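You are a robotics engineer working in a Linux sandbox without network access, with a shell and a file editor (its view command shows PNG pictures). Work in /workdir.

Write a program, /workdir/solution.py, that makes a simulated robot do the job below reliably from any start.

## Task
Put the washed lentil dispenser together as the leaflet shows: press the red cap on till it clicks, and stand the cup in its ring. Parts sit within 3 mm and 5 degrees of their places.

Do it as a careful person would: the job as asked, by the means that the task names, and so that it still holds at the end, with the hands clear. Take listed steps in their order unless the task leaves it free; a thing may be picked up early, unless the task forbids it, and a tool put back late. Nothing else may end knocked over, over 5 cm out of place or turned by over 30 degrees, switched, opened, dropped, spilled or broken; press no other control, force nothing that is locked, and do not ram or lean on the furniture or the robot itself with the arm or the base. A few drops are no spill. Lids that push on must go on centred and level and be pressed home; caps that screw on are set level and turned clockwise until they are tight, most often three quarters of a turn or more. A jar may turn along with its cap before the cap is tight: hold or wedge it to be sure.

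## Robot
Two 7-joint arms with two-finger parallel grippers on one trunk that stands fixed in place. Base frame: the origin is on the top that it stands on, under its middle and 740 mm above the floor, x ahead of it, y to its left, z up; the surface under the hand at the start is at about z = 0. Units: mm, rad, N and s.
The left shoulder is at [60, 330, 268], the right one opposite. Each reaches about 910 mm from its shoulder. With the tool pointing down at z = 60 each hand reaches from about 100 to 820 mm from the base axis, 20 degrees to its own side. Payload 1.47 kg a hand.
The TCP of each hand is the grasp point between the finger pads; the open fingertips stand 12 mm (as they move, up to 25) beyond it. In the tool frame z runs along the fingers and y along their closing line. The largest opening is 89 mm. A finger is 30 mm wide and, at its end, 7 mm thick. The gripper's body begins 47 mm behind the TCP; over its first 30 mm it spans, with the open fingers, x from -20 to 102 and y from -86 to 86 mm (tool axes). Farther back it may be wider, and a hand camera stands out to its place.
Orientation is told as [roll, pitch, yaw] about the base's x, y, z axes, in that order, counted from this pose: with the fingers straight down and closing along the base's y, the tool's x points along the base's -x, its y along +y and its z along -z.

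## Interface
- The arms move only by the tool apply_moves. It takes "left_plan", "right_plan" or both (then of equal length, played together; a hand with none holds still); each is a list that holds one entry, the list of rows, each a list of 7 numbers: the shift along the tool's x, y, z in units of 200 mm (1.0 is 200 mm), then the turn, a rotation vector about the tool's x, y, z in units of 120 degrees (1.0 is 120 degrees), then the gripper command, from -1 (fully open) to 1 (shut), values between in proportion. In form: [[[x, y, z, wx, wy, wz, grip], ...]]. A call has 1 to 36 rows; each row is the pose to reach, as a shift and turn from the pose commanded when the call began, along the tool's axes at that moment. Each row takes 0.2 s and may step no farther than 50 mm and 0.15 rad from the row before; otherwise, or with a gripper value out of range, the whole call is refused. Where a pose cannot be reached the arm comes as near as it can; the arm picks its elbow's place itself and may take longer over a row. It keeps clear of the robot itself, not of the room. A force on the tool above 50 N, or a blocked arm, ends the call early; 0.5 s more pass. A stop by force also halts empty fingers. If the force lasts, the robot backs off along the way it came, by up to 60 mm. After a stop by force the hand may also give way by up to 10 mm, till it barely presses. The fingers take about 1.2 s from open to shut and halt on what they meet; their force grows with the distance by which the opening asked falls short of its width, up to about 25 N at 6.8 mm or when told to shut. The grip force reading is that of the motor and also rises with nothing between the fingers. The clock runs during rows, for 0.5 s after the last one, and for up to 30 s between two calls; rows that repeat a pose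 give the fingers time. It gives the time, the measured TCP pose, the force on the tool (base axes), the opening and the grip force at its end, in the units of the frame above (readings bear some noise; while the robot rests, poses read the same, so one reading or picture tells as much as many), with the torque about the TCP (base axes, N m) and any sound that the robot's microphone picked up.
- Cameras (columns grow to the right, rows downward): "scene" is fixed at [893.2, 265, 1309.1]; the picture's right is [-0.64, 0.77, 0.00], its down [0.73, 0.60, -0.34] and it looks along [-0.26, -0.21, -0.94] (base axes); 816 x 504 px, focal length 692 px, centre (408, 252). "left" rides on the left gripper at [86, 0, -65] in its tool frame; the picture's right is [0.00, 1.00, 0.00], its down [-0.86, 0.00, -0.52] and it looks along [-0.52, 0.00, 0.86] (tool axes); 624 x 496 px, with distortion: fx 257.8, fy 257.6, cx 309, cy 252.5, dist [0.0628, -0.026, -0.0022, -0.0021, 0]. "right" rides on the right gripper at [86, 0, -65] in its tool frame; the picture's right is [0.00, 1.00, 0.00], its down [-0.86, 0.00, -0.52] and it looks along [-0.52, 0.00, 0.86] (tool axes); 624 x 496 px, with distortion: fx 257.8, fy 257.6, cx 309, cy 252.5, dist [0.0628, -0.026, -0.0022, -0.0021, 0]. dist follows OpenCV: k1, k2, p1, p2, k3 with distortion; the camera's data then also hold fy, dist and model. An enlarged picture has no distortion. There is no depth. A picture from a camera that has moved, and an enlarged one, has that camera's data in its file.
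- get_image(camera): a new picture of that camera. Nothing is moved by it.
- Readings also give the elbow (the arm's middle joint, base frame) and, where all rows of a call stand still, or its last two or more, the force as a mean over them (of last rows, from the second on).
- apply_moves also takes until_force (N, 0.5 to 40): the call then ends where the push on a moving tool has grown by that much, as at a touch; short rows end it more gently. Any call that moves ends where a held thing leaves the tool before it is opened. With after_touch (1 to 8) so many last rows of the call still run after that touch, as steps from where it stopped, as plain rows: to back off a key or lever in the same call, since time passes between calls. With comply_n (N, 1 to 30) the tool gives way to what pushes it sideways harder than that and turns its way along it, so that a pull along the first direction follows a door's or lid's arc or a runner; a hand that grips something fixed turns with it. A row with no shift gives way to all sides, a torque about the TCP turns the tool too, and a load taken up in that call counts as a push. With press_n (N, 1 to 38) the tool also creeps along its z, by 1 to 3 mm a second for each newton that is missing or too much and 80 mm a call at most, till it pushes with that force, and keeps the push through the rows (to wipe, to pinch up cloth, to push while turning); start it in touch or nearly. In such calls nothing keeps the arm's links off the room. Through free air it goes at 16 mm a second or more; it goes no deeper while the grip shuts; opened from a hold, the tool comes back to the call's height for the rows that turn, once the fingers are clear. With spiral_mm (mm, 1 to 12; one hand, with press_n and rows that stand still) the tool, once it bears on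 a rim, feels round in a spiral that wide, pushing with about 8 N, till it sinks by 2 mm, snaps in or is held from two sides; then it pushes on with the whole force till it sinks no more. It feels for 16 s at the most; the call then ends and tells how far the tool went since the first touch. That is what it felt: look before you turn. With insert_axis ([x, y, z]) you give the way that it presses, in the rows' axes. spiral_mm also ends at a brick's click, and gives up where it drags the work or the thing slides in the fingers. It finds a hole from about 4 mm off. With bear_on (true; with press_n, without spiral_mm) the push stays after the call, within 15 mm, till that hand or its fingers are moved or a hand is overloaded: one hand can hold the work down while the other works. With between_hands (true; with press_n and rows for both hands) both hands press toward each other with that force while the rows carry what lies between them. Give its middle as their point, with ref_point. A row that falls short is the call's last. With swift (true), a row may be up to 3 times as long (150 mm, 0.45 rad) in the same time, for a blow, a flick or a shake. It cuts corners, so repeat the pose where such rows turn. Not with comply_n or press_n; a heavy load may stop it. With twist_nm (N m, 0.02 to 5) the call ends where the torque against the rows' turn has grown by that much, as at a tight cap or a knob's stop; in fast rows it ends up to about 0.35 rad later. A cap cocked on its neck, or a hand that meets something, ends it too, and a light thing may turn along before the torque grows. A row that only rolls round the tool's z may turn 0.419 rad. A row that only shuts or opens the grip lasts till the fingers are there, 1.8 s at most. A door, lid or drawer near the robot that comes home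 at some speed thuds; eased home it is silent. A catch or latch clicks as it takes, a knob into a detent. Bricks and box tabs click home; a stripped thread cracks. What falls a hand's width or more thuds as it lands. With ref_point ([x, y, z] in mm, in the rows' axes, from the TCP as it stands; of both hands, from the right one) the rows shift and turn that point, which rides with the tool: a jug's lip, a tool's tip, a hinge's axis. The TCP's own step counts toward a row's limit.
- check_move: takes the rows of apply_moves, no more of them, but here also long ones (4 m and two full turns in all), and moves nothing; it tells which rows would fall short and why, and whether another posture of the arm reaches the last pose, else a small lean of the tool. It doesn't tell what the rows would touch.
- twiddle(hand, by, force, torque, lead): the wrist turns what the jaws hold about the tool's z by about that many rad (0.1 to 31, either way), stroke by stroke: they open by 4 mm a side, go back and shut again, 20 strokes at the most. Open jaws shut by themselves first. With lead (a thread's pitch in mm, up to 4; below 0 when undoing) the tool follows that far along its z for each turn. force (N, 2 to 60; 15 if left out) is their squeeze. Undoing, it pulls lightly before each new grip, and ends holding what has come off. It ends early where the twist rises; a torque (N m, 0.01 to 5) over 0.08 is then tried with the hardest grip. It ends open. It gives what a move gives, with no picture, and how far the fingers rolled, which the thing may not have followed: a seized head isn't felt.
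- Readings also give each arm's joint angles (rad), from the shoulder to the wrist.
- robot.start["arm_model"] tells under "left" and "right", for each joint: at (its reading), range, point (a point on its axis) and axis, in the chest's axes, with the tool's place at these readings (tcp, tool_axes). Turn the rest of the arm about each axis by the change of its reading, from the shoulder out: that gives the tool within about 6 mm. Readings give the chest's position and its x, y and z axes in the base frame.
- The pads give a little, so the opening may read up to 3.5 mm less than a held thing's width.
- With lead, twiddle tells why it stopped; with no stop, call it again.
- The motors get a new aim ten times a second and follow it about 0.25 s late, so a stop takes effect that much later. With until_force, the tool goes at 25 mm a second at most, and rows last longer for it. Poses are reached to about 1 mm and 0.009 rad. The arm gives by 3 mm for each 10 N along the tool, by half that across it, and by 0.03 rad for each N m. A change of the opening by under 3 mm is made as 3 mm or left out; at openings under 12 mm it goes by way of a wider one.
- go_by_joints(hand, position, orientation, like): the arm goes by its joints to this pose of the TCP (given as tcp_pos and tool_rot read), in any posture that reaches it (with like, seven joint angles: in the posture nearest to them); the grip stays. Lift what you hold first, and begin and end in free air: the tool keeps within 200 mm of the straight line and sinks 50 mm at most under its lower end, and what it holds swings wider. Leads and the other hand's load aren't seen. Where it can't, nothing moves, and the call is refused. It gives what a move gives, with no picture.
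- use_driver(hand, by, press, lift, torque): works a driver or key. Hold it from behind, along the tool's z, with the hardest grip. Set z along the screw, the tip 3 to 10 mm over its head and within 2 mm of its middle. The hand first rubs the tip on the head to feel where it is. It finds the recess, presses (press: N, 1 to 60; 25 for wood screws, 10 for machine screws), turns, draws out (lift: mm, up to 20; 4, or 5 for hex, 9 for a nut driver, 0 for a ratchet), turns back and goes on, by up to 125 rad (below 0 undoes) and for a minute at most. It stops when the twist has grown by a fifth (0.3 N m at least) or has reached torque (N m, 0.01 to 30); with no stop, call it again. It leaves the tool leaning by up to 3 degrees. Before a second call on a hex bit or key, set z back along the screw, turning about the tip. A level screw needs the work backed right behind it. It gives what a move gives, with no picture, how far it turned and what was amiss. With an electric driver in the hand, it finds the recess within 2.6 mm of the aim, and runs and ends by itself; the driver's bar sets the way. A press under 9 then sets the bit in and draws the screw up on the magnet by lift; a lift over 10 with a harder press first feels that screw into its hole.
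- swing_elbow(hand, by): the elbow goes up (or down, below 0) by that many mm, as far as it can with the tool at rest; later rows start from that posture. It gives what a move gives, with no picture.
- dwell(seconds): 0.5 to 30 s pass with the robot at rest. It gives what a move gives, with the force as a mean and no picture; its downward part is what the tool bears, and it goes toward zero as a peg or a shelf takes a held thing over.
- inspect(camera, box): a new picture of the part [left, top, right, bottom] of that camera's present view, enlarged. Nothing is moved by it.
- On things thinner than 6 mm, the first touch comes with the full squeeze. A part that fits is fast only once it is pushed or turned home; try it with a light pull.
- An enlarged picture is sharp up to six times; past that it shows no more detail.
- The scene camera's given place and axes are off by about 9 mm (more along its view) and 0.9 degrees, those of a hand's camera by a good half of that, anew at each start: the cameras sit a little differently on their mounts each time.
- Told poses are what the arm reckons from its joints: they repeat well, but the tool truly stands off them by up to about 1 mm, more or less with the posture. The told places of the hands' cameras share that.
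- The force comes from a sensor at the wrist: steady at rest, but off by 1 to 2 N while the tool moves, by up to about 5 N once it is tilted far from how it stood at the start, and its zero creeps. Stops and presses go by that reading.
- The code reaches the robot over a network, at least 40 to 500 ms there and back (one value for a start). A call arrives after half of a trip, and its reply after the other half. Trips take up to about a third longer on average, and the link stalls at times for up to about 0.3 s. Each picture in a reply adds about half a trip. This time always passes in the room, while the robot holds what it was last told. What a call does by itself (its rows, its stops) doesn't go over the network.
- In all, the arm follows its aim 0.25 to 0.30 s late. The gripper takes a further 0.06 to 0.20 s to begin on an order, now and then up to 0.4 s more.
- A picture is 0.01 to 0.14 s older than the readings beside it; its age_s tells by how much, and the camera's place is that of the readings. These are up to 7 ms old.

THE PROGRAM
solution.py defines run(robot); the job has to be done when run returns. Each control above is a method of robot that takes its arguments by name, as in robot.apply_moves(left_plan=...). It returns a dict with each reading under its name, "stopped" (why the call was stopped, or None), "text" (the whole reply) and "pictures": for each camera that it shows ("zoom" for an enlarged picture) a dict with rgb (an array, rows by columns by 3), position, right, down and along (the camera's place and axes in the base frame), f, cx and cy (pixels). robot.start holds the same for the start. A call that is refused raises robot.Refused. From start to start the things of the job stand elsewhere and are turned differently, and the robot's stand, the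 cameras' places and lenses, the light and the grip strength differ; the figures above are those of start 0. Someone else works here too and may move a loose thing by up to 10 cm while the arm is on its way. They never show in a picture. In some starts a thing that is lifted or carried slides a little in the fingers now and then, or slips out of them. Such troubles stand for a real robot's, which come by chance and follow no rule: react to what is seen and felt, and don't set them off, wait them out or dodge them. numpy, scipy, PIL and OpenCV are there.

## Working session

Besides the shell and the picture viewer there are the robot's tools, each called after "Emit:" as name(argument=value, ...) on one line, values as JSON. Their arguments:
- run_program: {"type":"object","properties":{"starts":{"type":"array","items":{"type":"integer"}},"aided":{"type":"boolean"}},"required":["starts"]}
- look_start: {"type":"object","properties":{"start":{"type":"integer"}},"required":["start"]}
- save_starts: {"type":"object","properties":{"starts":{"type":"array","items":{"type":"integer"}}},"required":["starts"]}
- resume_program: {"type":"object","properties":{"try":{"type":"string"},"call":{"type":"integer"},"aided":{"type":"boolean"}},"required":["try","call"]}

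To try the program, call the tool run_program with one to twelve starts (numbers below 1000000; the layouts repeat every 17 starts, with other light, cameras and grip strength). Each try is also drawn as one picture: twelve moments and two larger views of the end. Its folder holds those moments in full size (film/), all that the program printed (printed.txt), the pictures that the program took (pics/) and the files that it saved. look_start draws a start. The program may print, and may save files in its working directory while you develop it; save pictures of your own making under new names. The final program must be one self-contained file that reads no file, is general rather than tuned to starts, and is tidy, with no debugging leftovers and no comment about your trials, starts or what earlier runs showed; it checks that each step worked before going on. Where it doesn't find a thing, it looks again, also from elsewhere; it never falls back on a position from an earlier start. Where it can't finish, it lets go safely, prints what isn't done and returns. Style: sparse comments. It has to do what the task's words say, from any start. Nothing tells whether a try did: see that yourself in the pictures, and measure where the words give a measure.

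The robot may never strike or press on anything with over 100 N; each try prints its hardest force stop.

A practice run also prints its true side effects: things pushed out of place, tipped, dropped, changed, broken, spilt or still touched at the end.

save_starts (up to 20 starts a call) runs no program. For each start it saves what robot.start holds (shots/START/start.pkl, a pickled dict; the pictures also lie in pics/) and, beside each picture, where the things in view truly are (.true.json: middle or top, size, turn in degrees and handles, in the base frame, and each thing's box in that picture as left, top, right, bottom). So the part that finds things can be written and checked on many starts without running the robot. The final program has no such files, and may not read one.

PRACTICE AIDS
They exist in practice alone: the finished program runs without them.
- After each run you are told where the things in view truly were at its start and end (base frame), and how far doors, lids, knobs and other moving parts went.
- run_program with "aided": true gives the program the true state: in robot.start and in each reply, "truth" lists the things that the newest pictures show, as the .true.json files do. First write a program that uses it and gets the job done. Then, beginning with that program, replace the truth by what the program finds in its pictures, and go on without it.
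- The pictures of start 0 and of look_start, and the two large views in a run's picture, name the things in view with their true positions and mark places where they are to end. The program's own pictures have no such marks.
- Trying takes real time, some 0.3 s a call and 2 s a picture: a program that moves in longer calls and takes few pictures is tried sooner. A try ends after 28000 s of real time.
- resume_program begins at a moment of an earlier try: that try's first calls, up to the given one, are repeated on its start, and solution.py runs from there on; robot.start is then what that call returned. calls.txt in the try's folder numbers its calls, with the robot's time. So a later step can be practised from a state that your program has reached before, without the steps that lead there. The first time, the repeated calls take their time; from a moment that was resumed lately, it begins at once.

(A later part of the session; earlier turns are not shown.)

Emit:
run_program(starts=[51,52,53,54,57,58,60,61,65], aided=true)

```text
start 51: the program ran to its end; ended at 1338 s after 813 calls; force stops 0; side effects: none; picture: runs/040_start51/film.png
truly, at the start (base frame, mm): dispenser stand middle [485.0, -23.0, 52.0], turned 115.0 degrees; drip tray middle [606.0, -351.0, 20.0], turned -104.0 degrees; wheel housing middle [453.0, 195.0, 49.0], turned 87.0 degrees; paddle wheel middle [460.0, 295.0, 39.0], turned -3.0 degrees; knob axle middle [543.0, 268.0, 28.0], turned 88.0 degrees; lentil hopper middle [373.0, -331.0, 54.0], turned -80.0 degrees; stone sieve middle [394.0, -216.0, 20.0], turned -84.0 degrees; hopper lid middle [586.0, -237.0, 24.0], turned 89.0 degrees; portion cup middle [655.0, 170.0, 34.0], turned -6.0 degrees;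 axle cap middle [582.0, 179.0, 20.0], turned 178.0 degrees; wheel board middle [528.0, 271.0, 20.0], turned 87.0 degrees; dispenser leaflet middle [194.0, 27.0, 133.0], turned 82.0 degrees; hopper board middle [525.0, -306.0, 5.0], turned 89.0 degrees
truly, at the end (base frame, mm): dispenser stand middle [485.0, -23.0, 52.0], turned 115.0 degrees; drip tray middle [493.0, -20.0, 25.0], turned 115.0 degrees; wheel housing middle [483.0, -24.0, 129.0], turned -65.0 degrees; paddle wheel middle [483.0, -24.0, 137.0], turned 25.0 degrees; knob axle middle [481.0, -19.0, 136.0], turned 24.0 degrees; lentil hopper middle [483.0, -24.0, 205.0], turned 115.0 degrees; stone sieve middle [483.0, -24.0, 244.0], turned -65.0 degrees; hopper lid middle [482.0, -25.0, 263.0], turned -155.0 degrees; portion cup middle [504.0, -14.0, 43.0], turned 115.0 degrees; axle cap middle [499.0, -57.0, 136.0], turned 21.0 degrees; hopper board middle [525.0, -306.0, 5.0], turned 89.0 degrees; wheel board middle [527.0, 271.0, 20.0], turned 87.0 degrees; teal t-shirt middle [287.0, -604.0, 40.0], its own corners (two of the hem, then the upper outer ends) [[226.0, -630.0, 5.0], [277.0, -583.0, 5.0], [394.0, -616.0, 5.0], [311.0, -644.0, 5.0]], the middle of its top edge [303.0, -623.0, 83.0], 17% lying open; clothes basket middle [305.0, -592.0, 45.0], turned 90.0 degrees
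40 0 Setback: the views of the stand disagree.
130 0 Setback: the right hand fell short: None.
510 6 Setback: the right arm was stopped: stopped (right hand): the held thing left the tool; th
554 6 Setback: the right hand fell short: stopped in row 5 (right hand): the held thing left the
738 8 Setback: the left hand fell short: stopped in row 6 (left hand): the held thing left the t
740 8 Setback: the left arm was stopped: stopped (left hand): the held thing left the tool; the 
813 9 The dispenser is put together.
calls 813 clock 1337.7 cpu 212

start 52: the program ran to its end; ended at 882 s after 576 calls; force stops 0; side effects: none; picture: runs/040_start52/film.png
truly, at the start (base frame, mm): dispenser stand middle [453.0, 51.0, 52.0], turned -31.0 degrees; drip tray middle [607.0, -340.0, 20.0], turned 40.0 degrees; wheel housing middle [455.0, 240.0, 49.0], turned 90.0 degrees; paddle wheel middle [456.0, 340.0, 39.0], turned 0.0 degrees; knob axle middle [540.0, 318.0, 28.0], turned 93.0 degrees; lentil hopper middle [388.0, -339.0, 55.0], turned 18.0 degrees; stone sieve middle [631.0, -114.0, 20.0], turned 101.0 degrees; hopper lid middle [647.0, 83.0, 15.0], turned -140.0 degrees; portion cup middle [491.0, 500.0, 25.0], turned -15.0 degrees; axle cap middle [584.0, 231.0, 20.0], turned -179.0 degrees; wheel board middle [525.0, 320.0, 20.0], turned 90.0 degrees; hopper board middle [504.0, -231.0, 5.0], turned 97.0 degrees; dispenser leaflet middle [209.0, 18.0, 133.0], turned 85.0 degrees
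truly, at the end (base frame, mm): dispenser stand middle [453.0, 51.0, 52.0], turned -31.0 degrees; drip tray middle [448.0, 44.0, 25.0], turned -31.0 degrees; wheel housing middle [454.0, 54.0, 129.0], turned 149.0 degrees; paddle wheel middle [454.0, 54.0, 137.0], turned -121.0 degrees; knob axle middle [459.0, 52.0, 136.0], turned -122.0 degrees; lentil hopper middle [455.0, 54.0, 205.0], turned 149.0 degrees; stone sieve middle [455.0, 55.0, 244.0], turned 149.0 degrees; hopper lid middle [454.0, 55.0, 263.0], turned -31.0 degrees; portion cup middle [441.0, 31.0, 43.0], turned -29.0 degrees; axle cap middle [422.0, 74.0, 136.0], turned -122.0 degrees; teal t-shirt middle [287.0, -554.0, 40.0], its own corners (two of the hem, then the upper outer ends) [[226.0, -580.0, 5.0], [277.0, -533.0, 5.0], [394.0, -566.0, 5.0], [311.0, -594.0, 5.0]], the middle of its top edge [303.0, -573.0, 83.0], 17% lying open; clothes basket middle [305.0, -542.0, 45.0], turned 90.0 degrees; wheel board middle [524.0, 320.0, 20.0], turned 90.0 degrees; hopper board middle [504.0, -231.0, 5.0], turned 97.0 degrees
576 9 The dispenser is put together.
calls 576 clock 882.3 cpu 119

start 53: the program ran to its end; ended at 1337 s after 910 calls; force stops 1, the hardest at 50 N; side effects: none; picture: runs/040_start53/film.png
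truly, at the start (base frame, mm): dispenser stand middle [451.0, -66.0, 52.0], turned 48.0 degrees; drip tray middle [657.0, -510.0, 19.0], turned 161.0 degrees; wheel housing middle [448.0, 142.0, 49.0], turned 90.0 degrees; paddle wheel middle [449.0, 242.0, 39.0], turned 0.0 degrees; knob axle middle [533.0, 219.0, 28.0], turned 92.0 degrees; lentil hopper middle [353.0, -447.0, 53.0], turned -134.0 degrees; stone sieve middle [385.0, -313.0, 20.0], turned 101.0 degrees; hopper lid middle [642.0, -28.0, 15.0], turned 96.0 degrees; portion cup middle [651.0, 209.0, 34.0], turned 133.0 degrees; axle cap middle [577.0, 133.0, 20.0], turned -179.0 degrees; dispenser leaflet middle [165.0, -40.0, 133.0], turned 92.0 degrees; hopper board middle [513.0, -378.0, 5.0], turned 90.0 degrees; wheel board middle [518.0, 222.0, 20.0], turned 90.0 degrees
truly, at the end (base frame, mm): dispenser stand middle [451.0, -66.0, 52.0], turned 48.0 degrees; drip tray middle [458.0, -72.0, 25.0], turned 48.0 degrees; wheel housing middle [448.0, -64.0, 129.0], turned -133.0 degrees; paddle wheel middle [448.0, -64.0, 137.0], turned -43.0 degrees; knob axle middle [452.0, -61.0, 136.0], turned -44.0 degrees; lentil hopper middle [447.0, -64.0, 205.0], turned -133.0 degrees; stone sieve middle [448.0, -64.0, 244.0], turned -133.0 degrees; hopper lid middle [447.0, -64.0, 263.0], turned -43.0 degrees; portion cup middle [468.0, -81.0, 43.0], turned 48.0 degrees; axle cap middle [423.0, -92.0, 136.0], turned -43.0 degrees; hopper board middle [513.0, -378.0, 5.0], turned 90.0 degrees; wheel board middle [516.0, 221.0, 20.0], turned 90.0 degrees
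93 0 Setback: the left arm was stopped: stopped (left hand): the force on the tool passed its l
248 0 Setback: the tray has slid in the fingers.
767 8 Setback: the cup is not where it should be.
793 8 Setback: the cup is not where it should be.
910 9 The dispenser is put together.
calls 910 clock 1337.1 cpu 273

start 54: the program ran to its end; ended at 1245 s after 727 calls; force stops 0; side effects: none; picture: runs/040_start54/film.png
truly, at the start (base frame, mm): dispenser stand middle [515.0, -96.0, 52.0], turned -180.0 degrees; drip tray middle [607.0, -402.0, 20.0], turned -43.0 degrees; wheel housing middle [456.0, 131.0, 49.0], turned 88.0 degrees; paddle wheel middle [460.0, 231.0, 39.0], turned -2.0 degrees; knob axle middle [544.0, 206.0, 28.0], turned 90.0 degrees; lentil hopper middle [421.0, -444.0, 55.0], turned 167.0 degrees; stone sieve middle [402.0, -281.0, 20.0], turned -157.0 degrees; hopper lid middle [673.0, -218.0, 24.0], turned -102.0 degrees; portion cup middle [479.0, 385.0, 17.0], turned -167.0 degrees; axle cap middle [585.0, 117.0, 20.0], turned 178.0 degrees; dispenser leaflet middle [195.0, -35.0, 133.0], turned 87.0 degrees; wheel board middle [529.0, 209.0, 20.0], turned 88.0 degrees; hopper board middle [539.0, -357.0, 5.0], turned 92.0 degrees
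truly, at the end (base frame, mm): dispenser stand middle [515.0, -96.0, 52.0], turned -180.0 degrees; drip tray middle [515.0, -87.0, 25.0], turned -180.0 degrees; wheel housing middle [515.0, -99.0, 129.0], turned 0.0 degrees; paddle wheel middle [515.0, -98.0, 137.0], turned 90.0 degrees; knob axle middle [509.0, -98.0, 136.0], turned 89.0 degrees; lentil hopper middle [515.0, -99.0, 205.0], turned -179.0 degrees; stone sieve middle [515.0, -98.0, 244.0], turned 1.0 degrees; hopper lid middle [516.0, -98.0, 263.0], turned 1.0 degrees; portion cup middle [514.0, -73.0, 43.0], turned -180.0 degrees; axle cap middle [552.0, -98.0, 136.0], turned 87.0 degrees; hopper board middle [539.0, -357.0, 5.0], turned 92.0 degrees
727 9 The dispenser is put together.
calls 727 clock 1244.6 cpu 167

start 57: the program ran to its end; ended at 1347 s after 741 calls; force stops 0; side effects: none; picture: runs/040_start57/film.png
truly, at the start (base frame, mm): dispenser stand middle [392.0, -37.0, 52.0], turned -138.0 degrees; drip tray middle [596.0, -463.0, 19.0], turned 3.0 degrees; wheel housing middle [409.0, 183.0, 49.0], turned 88.0 degrees; paddle wheel middle [413.0, 283.0, 39.0], turned -2.0 degrees; knob axle middle [497.0, 257.0, 28.0], turned 90.0 degrees; lentil hopper middle [414.0, -398.0, 55.0], turned 91.0 degrees; stone sieve middle [389.0, -286.0, 20.0], turned -4.0 degrees; hopper lid middle [631.0, -258.0, 24.0], turned 83.0 degrees; portion cup middle [585.0, 312.0, 34.0], turned 83.0 degrees; axle cap middle [538.0, 169.0, 20.0], turned 179.0 degrees; dispenser leaflet middle [162.0, -26.0, 133.0], turned 91.0 degrees; wheel board middle [482.0, 260.0, 20.0], turned 88.0 degrees; hopper board middle [488.0, -323.0, 5.0], turned 91.0 degrees
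truly, at the end (base frame, mm): dispenser stand middle [393.0, -36.0, 52.0], turned -138.0 degrees; drip tray middle [387.0, -29.0, 25.0], turned -138.0 degrees; wheel housing middle [395.0, -37.0, 129.0], turned 42.0 degrees; paddle wheel middle [395.0, -38.0, 137.0], turned -47.0 degrees; knob axle middle [392.0, -41.0, 136.0], turned -46.0 degrees; lentil hopper middle [414.0, -398.0, 55.0], turned 91.0 degrees; stone sieve middle [389.0, -286.0, 20.0], turned -4.0 degrees; hopper lid middle [631.0, -258.0, 24.0], turned 83.0 degrees; portion cup middle [585.0, 312.0, 34.0], turned 83.0 degrees; axle cap middle [423.0, -12.0, 136.0], turned 130.0 degrees; hopper board middle [488.0, -323.0, 5.0], turned 91.0 degrees; wheel board middle [482.0, 260.0, 20.0], turned 88.0 degrees
179 2 Setback: the wheel is not where it should be.
469 4 Setback: the cap is not home.
497 4 Setback: the cap is not home.
527 4 Setback: the cap is not home.
557 4 Setback: the cap is not home.
587 4 Setback: the cap is not home.
617 4 Setback: the cap is not home.
647 4 Setback: the cap is not home.
677 4 Setback: the cap is not where it should be.
686 4 Setback: the cap lies so that no grip takes it to its seat.
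715 4 Setback: the cap lies so that no grip takes it to its seat.
723 4 Setback: the cap lies so that no grip takes it to its seat.
731 4 Setback: the cap lies so that no grip takes it to its seat.
739 4 Setback: the cap lies so that no grip takes it to its seat.
741 4 Not fitted: cap, hopper, sieve, lid, cup.
calls 741 clock 1347.1 cpu 802

start 58: the program ran to its end; ended at 963 s after 654 calls; force stops 0; side effects: none; picture: runs/040_start58/film.png
truly, at the start (base frame, mm): dispenser stand middle [512.0, -75.0, 52.0], turned -143.0 degrees; drip tray middle [579.0, -462.0, 20.0], turned -94.0 degrees; wheel housing middle [445.0, 130.0, 49.0], turned 91.0 degrees; paddle wheel middle [445.0, 230.0, 39.0], turned 1.0 degrees; knob axle middle [529.0, 209.0, 28.0], turned 92.0 degrees; lentil hopper middle [445.0, -417.0, 55.0], turned 7.0 degrees; stone sieve middle [401.0, -270.0, 19.0], turned -46.0 degrees; hopper lid middle [619.0, -335.0, 24.0], turned 100.0 degrees; portion cup middle [669.0, 366.0, 22.0], turned 168.0 degrees; axle cap middle [574.0, 122.0, 20.0], turned -179.0 degrees; wheel board middle [514.0, 211.0, 20.0], turned 91.0 degrees; dispenser leaflet middle [203.0, -44.0, 133.0], turned 90.0 degrees
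truly, at the end (base frame, mm): dispenser stand middle [512.0, -75.0, 52.0], turned -143.0 degrees; drip tray middle [507.0, -67.0, 25.0], turned -143.0 degrees; wheel housing middle [514.0, -76.0, 129.0], turned 37.0 degrees; paddle wheel middle [513.0, -76.0, 137.0], turned 127.0 degrees; knob axle middle [508.0, -80.0, 136.0], turned 126.0 degrees; lentil hopper middle [514.0, -76.0, 205.0], turned 37.0 degrees; stone sieve middle [513.0, -76.0, 244.0], turned 37.0 degrees; hopper lid middle [513.0, -76.0, 263.0], turned 37.0 degrees; portion cup middle [498.0, -57.0, 43.0], turned -143.0 degrees; axle cap middle [542.0, -54.0, 136.0], turned 125.0 degrees; hopper board middle [543.0, -366.0, 5.0], turned 89.0 degrees; wheel board middle [514.0, 211.0, 20.0], turned 91.0 degrees
654 9 The dispenser is put together.
calls 654 clock 962.7 cpu 166

start 60: the program ran to its end; ended at 1143 s after 825 calls; force stops 0; side effects: none; picture: runs/040_start60/film.png
truly, at the start (base frame, mm): dispenser stand middle [464.0, -79.0, 52.0], turned 97.0 degrees; drip tray middle [631.0, -357.0, 20.0], turned 19.0 degrees; wheel housing middle [464.0, 138.0, 49.0], turned 6.0 degrees; paddle wheel middle [448.0, 242.0, 39.0], turned 2.0 degrees; knob axle middle [533.0, 224.0, 28.0], turned 95.0 degrees; lentil hopper middle [596.0, -508.0, 51.0], turned 75.0 degrees; stone sieve middle [464.0, -356.0, 20.0], turned 119.0 degrees; hopper lid middle [652.0, -188.0, 23.0], turned 103.0 degrees; portion cup middle [658.0, 9.0, 25.0], turned -2.0 degrees; axle cap middle [581.0, 139.0, 20.0], turned -177.0 degrees; wheel board middle [518.0, 225.0, 20.0], turned 92.0 degrees; dispenser leaflet middle [193.0, -38.0, 133.0], turned 93.0 degrees; hopper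 board middle [539.0, -348.0, 5.0], turned 103.0 degrees
truly, at the end (base frame, mm): dispenser stand middle [464.0, -79.0, 52.0], turned 97.0 degrees; drip tray middle [473.0, -78.0, 25.0], turned 97.0 degrees; wheel housing middle [462.0, -79.0, 129.0], turned -83.0 degrees; paddle wheel middle [463.0, -78.0, 137.0], turned 7.0 degrees; knob axle middle [462.0, -73.0, 136.0], turned 6.0 degrees; lentil hopper middle [462.0, -79.0, 205.0], turned 97.0 degrees; stone sieve middle [461.0, -78.0, 244.0], turned -83.0 degrees; hopper lid middle [461.0, -79.0, 263.0], turned 7.0 degrees; portion cup middle [487.0, -77.0, 43.0], turned 96.0 degrees; axle cap middle [467.0, -115.0, 136.0], turned -172.0 degrees; hopper board middle [539.0, -348.0, 5.0], turned 103.0 degrees; wheel board middle [518.0, 225.0, 20.0], turned 93.0 degrees
100 0 Setback: the right hand fell short: stopped in row 6 (right hand): the held thing left the
121 0 Setback: the tray is not where it should be.
466 5 Setback: the hopper is not where it should be.
497 5 Setback: the hopper is not where it should be.
825 9 The dispenser is put together.
calls 825 clock 1142.5 cpu 239

start 61: the program ran to its end; ended at 984 s after 644 calls; force stops 0; side effects: none; picture: runs/040_start61/film.png
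truly, at the start (base frame, mm): dispenser stand middle [471.0, 47.0, 52.0], turned 19.0 degrees; drip tray middle [653.0, -345.0, 20.0], turned -162.0 degrees; wheel housing middle [455.0, 240.0, 49.0], turned 90.0 degrees; paddle wheel middle [456.0, 340.0, 39.0], turned 0.0 degrees; knob axle middle [540.0, 318.0, 28.0], turned 91.0 degrees; lentil hopper middle [368.0, -327.0, 52.0], turned 24.0 degrees; stone sieve middle [568.0, -185.0, 20.0], turned 163.0 degrees; hopper lid middle [637.0, -25.0, 15.0], turned 167.0 degrees; portion cup middle [663.0, 138.0, 24.0], turned 7.0 degrees; axle cap middle [584.0, 231.0, 20.0], turned -180.0 degrees; dispenser leaflet middle [194.0, -13.0, 133.0], turned 90.0 degrees; wheel board middle [525.0, 320.0, 20.0], turned 90.0 degrees; hopper board middle [532.0, -260.0, 5.0], turned 93.0 degrees
truly, at the end (base frame, mm): dispenser stand middle [471.0, 47.0, 52.0], turned 19.0 degrees; drip tray middle [474.0, 39.0, 25.0], turned 19.0 degrees; wheel housing middle [470.0, 49.0, 129.0], turned 18.0 degrees; paddle wheel middle [470.0, 50.0, 137.0], turned 108.0 degrees; knob axle middle [475.0, 51.0, 136.0], turned 109.0 degrees; lentil hopper middle [471.0, 49.0, 205.0], turned -162.0 degrees; stone sieve middle [470.0, 49.0, 244.0], turned -162.0 degrees; hopper lid middle [469.0, 49.0, 263.0], turned 108.0 degrees; portion cup middle [479.0, 27.0, 43.0], turned 18.0 degrees; axle cap middle [435.0, 38.0, 136.0], turned 109.0 degrees; teal t-shirt middle [287.0, -554.0, 40.0], its own corners (two of the hem, then the upper outer ends) [[226.0, -580.0, 5.0], [277.0, -533.0, 5.0], [393.0, -566.0, 5.0], [311.0, -594.0, 5.0]], the middle of its top edge [302.0, -573.0, 83.0], 17% lying open; clothes basket middle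 [305.0, -542.0, 45.0], turned 90.0 degrees; wheel board middle [524.0, 320.0, 20.0], turned 90.0 degrees; hopper board middle [532.0, -260.0, 5.0], turned 93.0 degrees
644 9 The dispenser is put together.
calls 644 clock 984.0 cpu 137

start 65: the program ran to its end; ended at 1050 s after 719 calls; force stops 0; side effects: none; picture: runs/040_start65/film.png
truly, at the start (base frame, mm): dispenser stand middle [498.0, 34.0, 52.0], turned 60.0 degrees; drip tray middle [655.0, -331.0, 20.0], turned 4.0 degrees; wheel housing middle [446.0, 250.0, 49.0], turned 92.0 degrees; paddle wheel middle [444.0, 350.0, 39.0], turned 2.0 degrees; knob axle middle [529.0, 330.0, 28.0], turned 95.0 degrees; lentil hopper middle [521.0, -325.0, 55.0], turned 172.0 degrees; stone sieve middle [377.0, -177.0, 18.0], turned 62.0 degrees; hopper lid middle [619.0, -164.0, 24.0], turned -32.0 degrees; portion cup middle [689.0, 196.0, 25.0], turned -14.0 degrees; axle cap middle [576.0, 245.0, 20.0], turned -177.0 degrees; dispenser leaflet middle [195.0, 34.0, 133.0], turned 86.0 degrees; wheel board middle [514.0, 332.0, 20.0], turned 92.0 degrees; hopper board middle [525.0, -260.0, 5.0], turned 90.0 degrees
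truly, at the end (base frame, mm): dispenser stand middle [498.0, 34.0, 52.0], turned 60.0 degrees; drip tray middle [506.0, 29.0, 25.0], turned 60.0 degrees; wheel housing middle [496.0, 35.0, 129.0], turned 60.0 degrees; paddle wheel middle [496.0, 35.0, 137.0], turned -31.0 degrees; knob axle middle [499.0, 40.0, 136.0], turned -31.0 degrees; lentil hopper middle [496.0, 35.0, 205.0], turned -121.0 degrees; stone sieve middle [497.0, 35.0, 244.0], turned -120.0 degrees; hopper lid middle [496.0, 36.0, 263.0], turned -30.0 degrees; portion cup middle [517.0, 23.0, 43.0], turned 60.0 degrees; axle cap middle [477.0, 4.0, 136.0], turned -31.0 degrees; teal t-shirt middle [287.0, -554.0, 40.0], its own corners (two of the hem, then the upper outer ends) [[226.0, -580.0, 5.0], [277.0, -533.0, 5.0], [393.0, -566.0, 5.0], [311.0, -594.0, 5.0]], the middle of its top edge [302.0, -573.0, 83.0], 17% lying open; clothes basket middle [305.0, -542.0, 45.0], turned 90.0 degrees; wheel board middle [511.0, 332.0, 20.0], turned 92.0 degrees; hopper board middle [525.0, -260.0, 5.0], turned 90.0 degrees
464 7 Setback: the lid is not where it should be.
719 9 The dispenser is put together.
calls 719 clock 1049.6 cpu 208
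```

```bash
cd /workdir/dev; W=160 ./lg 040_start57 385 530 | grep -v -E "slides| sq "
```

```text
386   move left 11 {'until_force': 4} -> 410.8,172,40.2 F -0.2,1,1.8 gap 18.1 
387   move left 1 {} -> 410.7,172,39.1 F 0.2,0.7,0.4 gap 32.5 
391 PLAN cap 2.6 left cost 2.6 grip [-20.   0.  18.] z [ 0.  0. -1.] lean 0 DOWN None
392   move left 1 {} -> 412.8,170.9,194.4 F 0,1,0.3 gap 36.5 
395 see cap  q 0.79 seen 0.72 v1 d -0.4,0.9,-0.1|-0.1,-0.5,-1.3 err 0,0.5,-1.1 y 168.8/-102 t 0.6/90
398 see cap  q 0.79 seen 0.72 v1 d -0.3,0.4,0.4|0,0,0 err -0.3,0.8,-0.7 y 168.8/-102 t 0.6/90
398 see cap  q 0.67 seen 1.44 v2 d 0.6,0.1,1.7|0,0.2,-0.1 err 0.5,0.5,0.7 y 168.7/-102 t 0.4/90
401 see cap  q 0.77 seen 0.77 v1 d -0.6,0.3,-0.8|0,-0.2,0 err -0.1,0.8,-0.2 y 168.7/-102 t 0.5/90
401 see cap  q 0.69 seen 2.21 v3 d -0.1,0.1,-0.2|0,0,0 err 0.5,0.6,0.5 y 168.7/-102 t 0.4/90
405   move left 12 {'until_force': 6} -> 420.8,170.8,37.7 F 0.3,0.5,0.4 gap 36.5 
407 see cap  q 0.82 seen 0.79 v1 d -1,0.2,-0.9|0,0.1,0 err -0.5,0.8,-0.4 y 168.7/-102 t 0.3/90
407 see cap  q 0.70 seen 3.00 v4 d -0.2,0,-0.3|0,0,0 err 0.3,0.6,0.2 y 168.7/-102 t 0.4/90
408   move left 1 {} -> 420.8,170.8,37.9 F 0.4,1,0.4 gap 21.7 
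412 see cap held q 0.83 seen 0.63 v1 d -0.7,0.4,-1.1|0.1,0.3,0.1 err 0,1,-0.8 y 168.7/-94 t 0.3/90
414   move right 1 {} -> 349.9,-340,397.9 F -0.2,0.2,0.4 gap 0.0 
417 see axle  q 0.71 seen 0.38 v1 d -0.1,-0.1,-1.1|0.1,-0.1,-0.2 err 0.3,1,-1.2 y -137.0/-47 t 0.4/90
419   move right 3 {'until_force': 7} -> 351.7,-87.4,155.9 F -1.8,-0.2,0.7 gap 0.0 
426 see cap held q 0.81 seen 0.61 v1 d 0.5,0.4,0.1|0,0,0.2 err 0.6,1.1,0.4 y -137.3/133 t 15.2/90
427 see stand  q 0.47 seen 0.29 v1 d 0.9,-0.3,0|0,0,-0.1 err 1.1,1.3,-0.5 y -137.3/-138 t 0.2/0
427 see stand  q 0.47 seen 0.29 v1 d 0.9,-0.3,0|0,0,-0.1 err 1.2,1.3,-0.5 y -137.3/-138 t 0.2/0
430 see cap held q 0.85 seen 0.62 v1 d -0.2,0,0.1|0,0,0 err 0.3,0.6,0.3 y -137.3/133 t 15.2/90
430 see housing  q 0.78 seen 0.15 v1 d -0.6,-0.6,0.1|0,0,-0.1 err 0.5,-0.3,-0.6 y -137.4/42 t 0.3/0
431   move left 6 {'until_force': 8} -> 444.1,13.6,152.8 F 0.1,1.2,0 gap 21.7 
433 see cap held q 0.85 seen 0.62 v1 d -0.1,0.3,0.2|0.2,-0.2,0.2 err 0.4,1.1,0 y -137.1/133 t 15.2/90
433 see housing  q 0.62 seen 0.05 v1 d -0.6,-0.5,0.2|0.1,-0.1,0 err 0.5,-0.3,-0.5 y -137.3/42 t 0.2/0
437 poke -9 [-9.6 -0.7  1. ] 1.4485719180022665
438 poke -6 [-5.4 -0.3  0.4] -0.06781004093674613
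440 entered cap [-5.9 -0.2  0.4]
441   move left 1 {} -> 433.2,3.3,153.8 F 0.2,0.9,0.5 gap 35.9 
444   move left 1 {} -> 417.7,19.7,236.3 F 0.6,0.8,0.3 gap 0.0 
447 see cap  q 0.63 seen 0.55 v1 d 0.7,0.2,-0.5|0,0,0 err 1.2,1.8,1 y -137.4/90 t 15.3/101
449   move left 3 {'until_force': 7} -> 453.1,13.1,154.6 F 0,0.3,0.8 gap 0.0 
460   HEARD : snap
463   move right 2 {'until_force': 12} -> 342.3,-97.1,156.2 F -0.2,0.3,0.4 gap 0.0 
465   move left 5 {'until_force': 12} -> 464.6,22.3,155.2 F 0.1,0.7,1.1 gap 0.0 
468 see stand  q 0.41 seen 0.29 v1 d -0.4,0.3,0|0,0,-0.1 err -0.2,0.6,-0.6 y -137.4/-138 t 0.2/0
468 see stand  q 0.42 seen 0.29 v1 d -0.4,0.3,0|0,0,-0.2 err -0.3,0.6,-0.5 y -137.5/-138 t 0.2/0
469 see housing  q 0.88 seen 0.09 v1 d -0.8,-0.9,0|0,0,0.1 err 0.9,0.7,-0.8 y -137.3/42 t 0.2/0
469 see cap  q 0.49 seen 0.04 v1 d 0.4,0.6,-0.1|-0.2,0.2,0.1 err 7.5,7.4,-0.2 y -137.3/132 t 15.4/90
469 confirm cap -8.5,0.3,-0.2|0.1,-0.6,0 axis -36,1.4
469 confirm SETBACK the cap is not home
469 PRINT Setback: the cap is not home.
475 see axle  q 0.70 seen 0.38 v1 d -2.1,-1.2,-0.2|0.1,-0.1,-0.1 err -0.3,0.8,-0.5 y -137.3/-46 t 0.3/90
477   move right 3 {'until_force': 7} -> 349.7,-88.2,155.5 F -0.6,0,0.1 gap 0.0 
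484 see cap  q 0.31 seen 0.28 v1 d 0.7,0,-0.7|0,0,0 err 6.2,5.4,-0.9 y -137.4/130 t 0.8/90
486   move left 3 {'until_force': 7} -> 453.2,14.4,153.8 F 0.1,0,0.6 gap 0.0 
491   move right 3 {'until_force': 12} -> 340.3,-97.5,156 F -0.3,0.4,0.2 gap 0.0 
493   move left 4 {'until_force': 12} -> 464.3,24.2,155.9 F 0.2,0.1,1.1 gap 0.0 
496 see stand  q 0.44 seen 0.29 v1 d -0.3,-0.3,0|0,0,0 err -0.5,0.3,-0.6 y -137.4/-138 t 0.2/0
496 see stand  q 0.42 seen 0.28 v1 d -0.4,-0.4,-0.1|0,0,0 err -0.6,0.2,-0.6 y -137.4/-138 t 0.2/0
497 see housing  q 0.82 seen 0.09 v1 d 0.1,0.2,0|0,0,0 err -0.3,-0.3,-0.8 y -137.3/42 t 0.3/0
497 see cap  q 0.67 seen 0.07 v1 d -0.9,-0.7,0.2|0.1,-0.1,-0.1 err 5.4,4.7,-0.7 y -137.5/131 t 0.7/90
497 confirm cap -8.1,0.7,-0.7|0.1,-0.5,-0.2 axis -35.8,1.7
497 confirm SETBACK the cap is not home
497 PRINT Setback: the cap is not home.
503 see axle  q 0.76 seen 0.33 v1 d 1.6,1.8,0.5|0,0,-0.1 err 0.1,1.4,0 y -137.5/-46 t 0.3/90
505   move right 3 {'until_force': 7} -> 351.1,-86.4,156.1 F -1.3,-0.1,0 gap 0.0 
512 see cap  q 0.32 seen 0.24 v1 d -0.1,-0.9,0.8|0,0,0 err 5.3,3.8,0.1 y -137.5/129 t 0.7/91
514   move left 3 {'until_force': 7} -> 452.3,12.7,154.7 F 0.4,0.2,0.3 gap 0.0 
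521   move right 3 {'until_force': 12} -> 341.5,-96.3,156.4 F -0.3,0.3,0.1 gap 0.0 
523   move left 3 {'until_force': 12} -> 462.7,22.7,156.1 F 0.2,0.2,0.8 gap 0.0 
526 see stand  q 0.44 seen 0.29 v1 d 0.3,-0.1,0|0,0,0.1 err -0.2,0.2,-0.6 y -137.4/-138 t 0.2/0
526 see stand  q 0.43 seen 0.29 v1 d 0.3,-0.1,0|0,0,0.2 err -0.2,0.2,-0.6 y -137.3/-138 t 0.2/0
527 see housing  q 0.85 seen 0.10 v1 d 0,0.1,0|0,0,0 err 0.1,-0.3,-0.8 y -137.2/42 t 0.3/0
527 see cap  q 0.60 seen 0.09 v1 d 0.1,1,-0.2|-0.2,0.2,0 err 5.3,4.8,-0.1 y -137.5/131 t 0.9/90
527 confirm cap -7.8,0.5,-0.1|0.1,-0.7,-0.3 axis -35.6,1.3
527 confirm SETBACK the cap is not home
527 PRINT Setback: the cap is not home.
```

```bash
cd /workdir/dev; W=200 ./lg 040_start53 60 110 | grep -v -E "slides"; sed -n 88,100p ../runs/040_start53/calls.txt | cut -c1-250
```

```text
93   STOP go_by_joints stopped (left hand): the force on the tool passed its limit at 50 N (the readings are from after the stop); the commanded pose is now the measured one
93 survey SETBACK the left arm was stopped: stopped (left hand): the force on the tool passed its limit at 50 N (the readings are from after the stop); the commanded pose is now the measured one
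93 PRINT Setback: the left arm was stopped: stopped (left hand): the force on the tool passed its limit at 50 N (the readings are from after the stop); the commanded pose is now the measured one.
88 137.5 s go_by_joints
89 139.4 s go_by_joints
90 140.5 s dwell
91 140.6 s inspect
92 144.9 s go_by_joints
93 146.5 s go_by_joints
94 148.0 s go_by_joints
95 149.5 s go_by_joints
96 150.7 s dwell
97 150.8 s inspect
98 153.1 s go_by_joints
99 154.2 s dwell
100 154.3 s inspect
```

```bash
cd /workdir/runs/040_start53; awk '$1+0>=20 && $1+0<=175' log.txt | cut -c1-150 | grep -v "see " | head -80; sed -n 94,110p calls.txt; ls; ls film
```

```text
28 match stand [460. -80.  13.]  3 q 0.49 seen 1.25 err -1.3,6.6,2.6 y 47.7/48 t 0.6/0
28 match stand [468. -44.  13.]  3 q 0.34 seen 0.82 err -0.3,-5.9,1.7 y 48.1/48 t 0.2/0
42 calib 0.58 0.5 0.2 | 0.58 0.3 0.2 | 0.52 0.6 0.2 | 0.56 0.2 0.2 |
42 calibrated left -1.2,0.8,8|0.1,0.1,0.2 err -2,-1.2,0 y 47.9/48 t 0.2/0
57 calib 0.64 0.8 0.0 | 0.62 0.5 0.1 | 0.65 0.9 0.1 | 0.59 0.4 0.0 |
57 calibrated right 5.5,-0.5,3.5|0,0,-0.2 err -1.4,0.7,-0.5 y 47.9/48 t 0.2/0
60 match leaflet [190   0 130]  1 q 0.69 seen 1.00 err -4,-0.1,-2.3 y 92.5/92 t 0.1/0
63 match basket [ 305 -590   80]  1 q 0.43 seen 0.90 
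63 match sieve [ 376. -312.   22.]  3 q 0.61 seen 2.36 err -2.9,0,-0.1 y 101.4/101 t 0.7/0
63 match wheel [ 360. -360.   38.]  4 q 0.23 seen 2.04 err -73.6,-587.5,-12.1 y 10.2/0 t 31.2/90
63 match wheel [448. 240.  38.]  3 q 0.34 seen 1.86 err -2.3,-1.9,-0.1 y 89.9/0 t 7.7/90
63 match wheel [ 336. -312.   38.]  3 q 0.30 seen 2.04 err -103.3,-554.2,-3.5 y 97.8/0 t 21.3/90
63 match wheel [440. 548.  38.]  3 q 0.19 seen 1.64 err -11.6,297.6,-6.9 y -0.5/0 t 31.2/90
63 match wheel [ 364. -268.   38.]  3 q 0.24 seen 1.78 err -88.2,-519.9,-0.8 y 12.3/0 t 6.9/90
63 match wheel [492. 548.  38.]  3 q 0.12 seen 1.81 err 44.6,322.5,-17.6 y -3.5/0 t 53.4/90
71 match wheel [448. 240.  38.]  2 q 0.52 seen 1.18 err -1.4,-1.4,0.3 y 89.9/0 t 6.7/90
71 match wheel [448. 240.  38.] upset 2 q 0.19 seen 1.32 err -1.7,-15.1,-10 y 112.6/0 t 98.9/90
71 match cup [636. 188.  35.]  4 q 0.43 seen 2.72 err -1,-2.1,-1.7 y 133.2/133 t 0.4/0
71 match cap [576. 132.  18.]  4 q 0.47 seen 2.78 err -1.2,-2.3,-1.1 y 90.1/-179 t 0.9/90
71 match tray [ 668. -500.   14.]  3 q 0.44 seen 1.77 err -4.4,1.3,1 y 160.5/161 t 10.4/9
71 match axle [636. -32.  30.]  4 q 0.08 seen 2.54 err 80.4,-252.8,-10.9 y 101.8/92 t 10.3/90
71 match axle [528. 252.  30.]  4 q 0.45 seen 2.88 err -1.2,-1.1,-1.1 y 90.3/92 t 10.6/90
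71 match lid [648. -44.  15.]  4 q 0.40 seen 2.07 err -2.8,-1.5,1.7 y 95.9/96 t 0.4/0
71 match lid [648. -24.  15.]  4 q 0.38 seen 2.16 err -2.6,-1.4,1.7 y 96.0/96 t 0.9/0
71 match lid [ 708. -676.   15.]  2 q 0.08 seen 0.87 err 85.5,-625.8,5.4 y 90.4/96 t 5.0/0
71 match lid [424. 112.  15.]  3 q 0.22 seen 1.74 err -219.6,154.1,2.8 y -0.0/96 t 3.4/0
71 match lid [ 620. -668.   15.]  2 q 0.01 seen 0.85 err -6,-636.5,10.4 y 3.5/96 t 9.5/0
80 match lid [648. -44.  15.]  2 q 0.54 seen 1.15 err -0.9,-0.4,0 y 96.0/96 t 0.3/0
80 match lid [648. -44.  15.] upset 2 q 0.39 seen 0.69 err -1,-0.4,-13.9 y 6.1/96 t 179.5/0
80 match housing [ 680. -628.   70.]  2 q 0.13 seen 1.00 err 252.6,-732.8,-5 y 4.6/90 t 8.3/0
80 match housing [428. 124.  70.]  3 q 0.49 seen 1.56 err -0.8,-1.3,0.8 y 90.0/90 t 2.1/0
80 match hopper [ 336. -460.   55.]  3 q 0.31 seen 2.75 err -2.7,0.5,0.1 y 46.2/-134 t 8.6/8
80 match hopper [276. 488.  55.]  2 q 0.16 seen 1.11 err -66.1,961.8,-1 y 90.5/-134 t 16.2/8
80 match hopper [ 412. -424.   55.]  4 q 0.12 seen 3.64 err 24.6,32.8,-1.6 y 48.3/-134 t 12.6/8
80 match hopper [ 684. -612.   55.]  3 q 0.16 seen 2.13 err 348.7,-127,-2.6 y 179.4/-134 t 8.8/8
91 match hopper [ 336. -460.   55.]  2 q 0.26 seen 2.00 err -1.3,0.3,-2.3 y 46.4/-134 t 7.9/8
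91 match hopper [ 336. -460.   55.] upset 2 q 0.20 seen 2.00 err -4.6,8.5,2.6 y 25.6/-134 t 86.3/8
93   STOP go_by_joints stopped (left hand): the force on the tool passed its limit at 50 N (the readings are from after the stop); the commanded pose 
93 survey SETBACK the left arm was stopped: stopped (left hand): the force on the tool passed its limit at 50 N (the readings are from after the stop)
93 PRINT Setback: the left arm was stopped: stopped (left hand): the force on the tool passed its limit at 50 N (the readings are from after the stop)
119 match stand [456. -88.  13.]  3 q 0.51 seen 1.25 err -2.5,0.1,0.5 y 47.9/48 t 0.4/0
119 match stand [464. -44.  13.]  3 q 0.39 seen 0.86 err -1.8,-2.2,-0.3 y 47.8/48 t 0.2/0
133 calib 0.53 0.3 0.1 | 0.59 0.2 0.1 | 0.53 0.5 0.2 | 0.57 0.2 0.2 |
133 calibrated left -0.9,0.9,8.2|0.1,0.1,0.3 err -2.1,-1.4,-0.3 y 47.8/48 t 0.2/0
148 calib 0.64 0.8 0.3 | 0.61 1.1 0.2 | 0.65 1.1 0.2 | 0.60 1.3 0.6 |
148 calibrated right 7,1.3,3.5|0.3,-0.3,0.1 err -1.6,1.2,0 y 47.4/48 t 0.5/0
151 match leaflet [190   0 130]  1 q 0.59 seen 0.95 err -6.7,-0.2,5 y 100.7/101 t 0.1/0
155 match basket [ 305 -590   80]  1 q 0.45 seen 0.90 err -3.1,2.5,3.6 y 89.8/90 t 0.2/0
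155 match sieve [ 376. -312.   22.]  3 q 0.60 seen 2.36 err -1.4,2.4,0.8 y 101.0/101 t 1.2/0
155 match wheel [ 344. -336.   38.]  4 q 0.31 seen 2.20 err -100.8,-563.7,-8.3 y 100.7/0 t 17.9/90
155 match wheel [448. 240.  38.]  3 q 0.36 seen 1.86 err -1.8,-1.9,-0.7 y 89.8/0 t 7.8/90
155 match wheel [ 336. -284.   38.]  3 q 0.24 seen 1.57 err -105.7,-539.7,-9.6 y 102.8/0 t 16.6/90
155 match wheel [436. 548.  38.]  3 q 0.18 seen 1.52 err -10,295.6,-4.9 y -0.3/0 t 31.7/90
155 match wheel [ 384. -264.   38.]  3 q 0.27 seen 1.44 err -56.3,-515.7,-11.7 y 10.0/0 t 4.1/90
164 match wheel [448. 240.  38.]  2 q 0.59 seen 1.16 err -1.6,-1.8,0.5 y 89.9/0 t 6.9/90
164 match wheel [448. 240.  38.] upset 2 q 0.18 seen 1.27 err -1.8,-14.2,-7.7 y 134.9/0 t 93.7/90
164 match cup [636. 188.  35.]  4 q 0.41 seen 2.71 err -1,-2.6,-0.5 y 133.0/133 t 0.6/0
164 match cup [684. 224.  35.]  3 q 0.37 seen 2.36 err -1.2,-2.6,0.3 y 133.1/133 t 0.4/0
164 match cup [316. 608.  35.]  2 q 0.20 seen 1.51 err -311.3,372.2,7 y 131.4/133 t 15.2/0
172 match cup [636. 188.  35.]  2 q 0.45 seen 1.57 err -0.9,-1.8,0.2 y 133.3/133 t 1.0/0
172 match cup [636. 188.  35.] upset 2 q 0.28 seen 1.20 err -1.9,-0.7,0.2 y -43.7/133 t 179.3/0
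172 match cap [576. 132.  18.]  4 q 0.46 seen 2.80 err -0.9,-2.5,-1.4 y 89.8/-179 t 0.8/90
172 match tray [ 668. -500.   14.]  3 q 0.48 seen 1.77 err -3.1,1.2,0 y 160.4/161 t 9.8/9
172 match axle [ 604. -484.   30.]  3 q 0.15 seen 1.46 err 104.6,-710.8,-11.2 y 59.6/92 t 10.9/90
172 match axle [528. 252.  30.]  4 q 0.48 seen 2.91 err -0.9,-1.4,-1 y 90.3/92 t 10.6/90
172 match lid [652. -40.  15.]  4 q 0.34 seen 2.11 err -2.2,-0.8,3.5 y 6.1/96 t 0.3/0
172 match lid [648. -24.  15.]  4 q 0.34 seen 2.11 err -2.2,-0.8,3.5 y 6.1/96 t 0.3/0
172 match lid [ 316. -168.   15.]  4 q 0.18 seen 1.69 err -347.2,-144.4,8.3 y 5.7/96 t 13.4/0
172 match lid [ 644. -668.   15.]  2 q 0.11 seen 1.07 err 23,-620,8.3 y 88.5/96 t 11.8/0
94 148.0 s go_by_joints
95 149.5 s go_by_joints
96 150.7 s dwell
97 150.8 s inspect
98 153.1 s go_by_joints
99 154.2 s dwell
100 154.3 s inspect
101 154.4 s inspect
102 154.6 s inspect
103 154.8 s inspect
104 155.0 s inspect
105 155.1 s inspect
106 155.3 s inspect
107 157.3 s go_by_joints
108 158.7 s go_by_joints
109 159.8 s dwell
110 159.9 s inspect
calls.txt
film
film.png
log.txt
matches.pkl
o0185.jpg
o0188.jpg
o0191.jpg
o0197.jpg
o0202.jpg
o0205.jpg
o0214.jpg
o0217.jpg
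o0220.jpg
o0226.jpg
o0231.jpg
o0235.jpg
o0236.jpg
o0239.jpg
o0242.jpg
o0247.jpg
o0254.jpg
o0255.jpg
o0258.jpg
o0261.jpg
o0266.jpg
o0271.jpg
o0287.jpg
o0291.jpg
o0295.jpg
o0298.jpg
o0301.jpg
o0307.jpg
o0312.jpg
o0316.jpg
o0317.jpg
o0320.jpg
o0323.jpg
o0328.jpg
o0333.jpg
o0344.jpg
o0345.jpg
o0350.jpg
o0353.jpg
o0356.jpg
o0362.jpg
o0367.jpg
o0371.jpg
o0372.jpg
o0375.jpg
o0378.jpg
o0386.jpg
o0394.jpg
o0403.jpg
o0404.jpg
o0409.jpg
o0412.jpg
o0415.jpg
o0421.jpg
o0426.jpg
o0429.jpg
o0430.jpg
o0433.jpg
o0436.jpg
o0441.jpg
o0464.jpg
o0465.jpg
o0469.jpg
o0472.jpg
o0475.jpg
o0481.jpg
o0486.jpg
o0489.jpg
o0503.jpg
o0506.jpg
o0509.jpg
o0515.jpg
o0520.jpg
o0527.jpg
o0535.jpg
o0536.jpg
o0539.jpg
o0542.jpg
o0564.jpg
o0565.jpg
o0574.jpg
o0577.jpg
o0580.jpg
o0583.jpg
o0588.jpg
o0592.jpg
o0593.jpg
o0596.jpg
o0599.jpg
o0604.jpg
o0615.jpg
o0616.jpg
o0620.jpg
o0623.jpg
o0626.jpg
o0632.jpg
o0637.jpg
o0641.jpg
o0642.jpg
o0645.jpg
o0648.jpg
o0653.jpg
o0664.jpg
o0665.jpg
o0672.jpg
o0675.jpg
o0678.jpg
o0684.jpg
o0689.jpg
o0693.jpg
o0694.jpg
o0697.jpg
o0700.jpg
o0712.jpg
o0716.jpg
o0719.jpg
o0722.jpg
o0726.jpg
o0729.jpg
o0732.jpg
o0738.jpg
o0743.jpg
o0748.jpg
o0761.jpg
o0764.jpg
o0767.jpg
o0779.jpg
o0782.jpg
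o0785.jpg
o0791.jpg
o0809.jpg
o0812.jpg
o0815.jpg
o0821.jpg
o0826.jpg
o0829.jpg
o0830.jpg
o0834.jpg
o0837.jpg
o0840.jpg
o0851.jpg
o0857.jpg
o0861.jpg
o0864.jpg
o0867.jpg
o0873.jpg
o0888.jpg
o0893.jpg
pics
printed.txt
sees.pkl
solution.py
state0180.pkl
state0291.pkl
state0345.pkl
state0404.pkl
state0465.pkl
state0565.pkl
state0616.pkl
state0665.pkl
state0722.pkl
state0893.pkl
00_0s.png
01_34s.png
02_70s.png
03_136s.png
04_191s.png
05_288s.png
06_445s.png
07_609s.png
08_851s.png
09_996s.png
10_1163s.png
11_1337s.png
```

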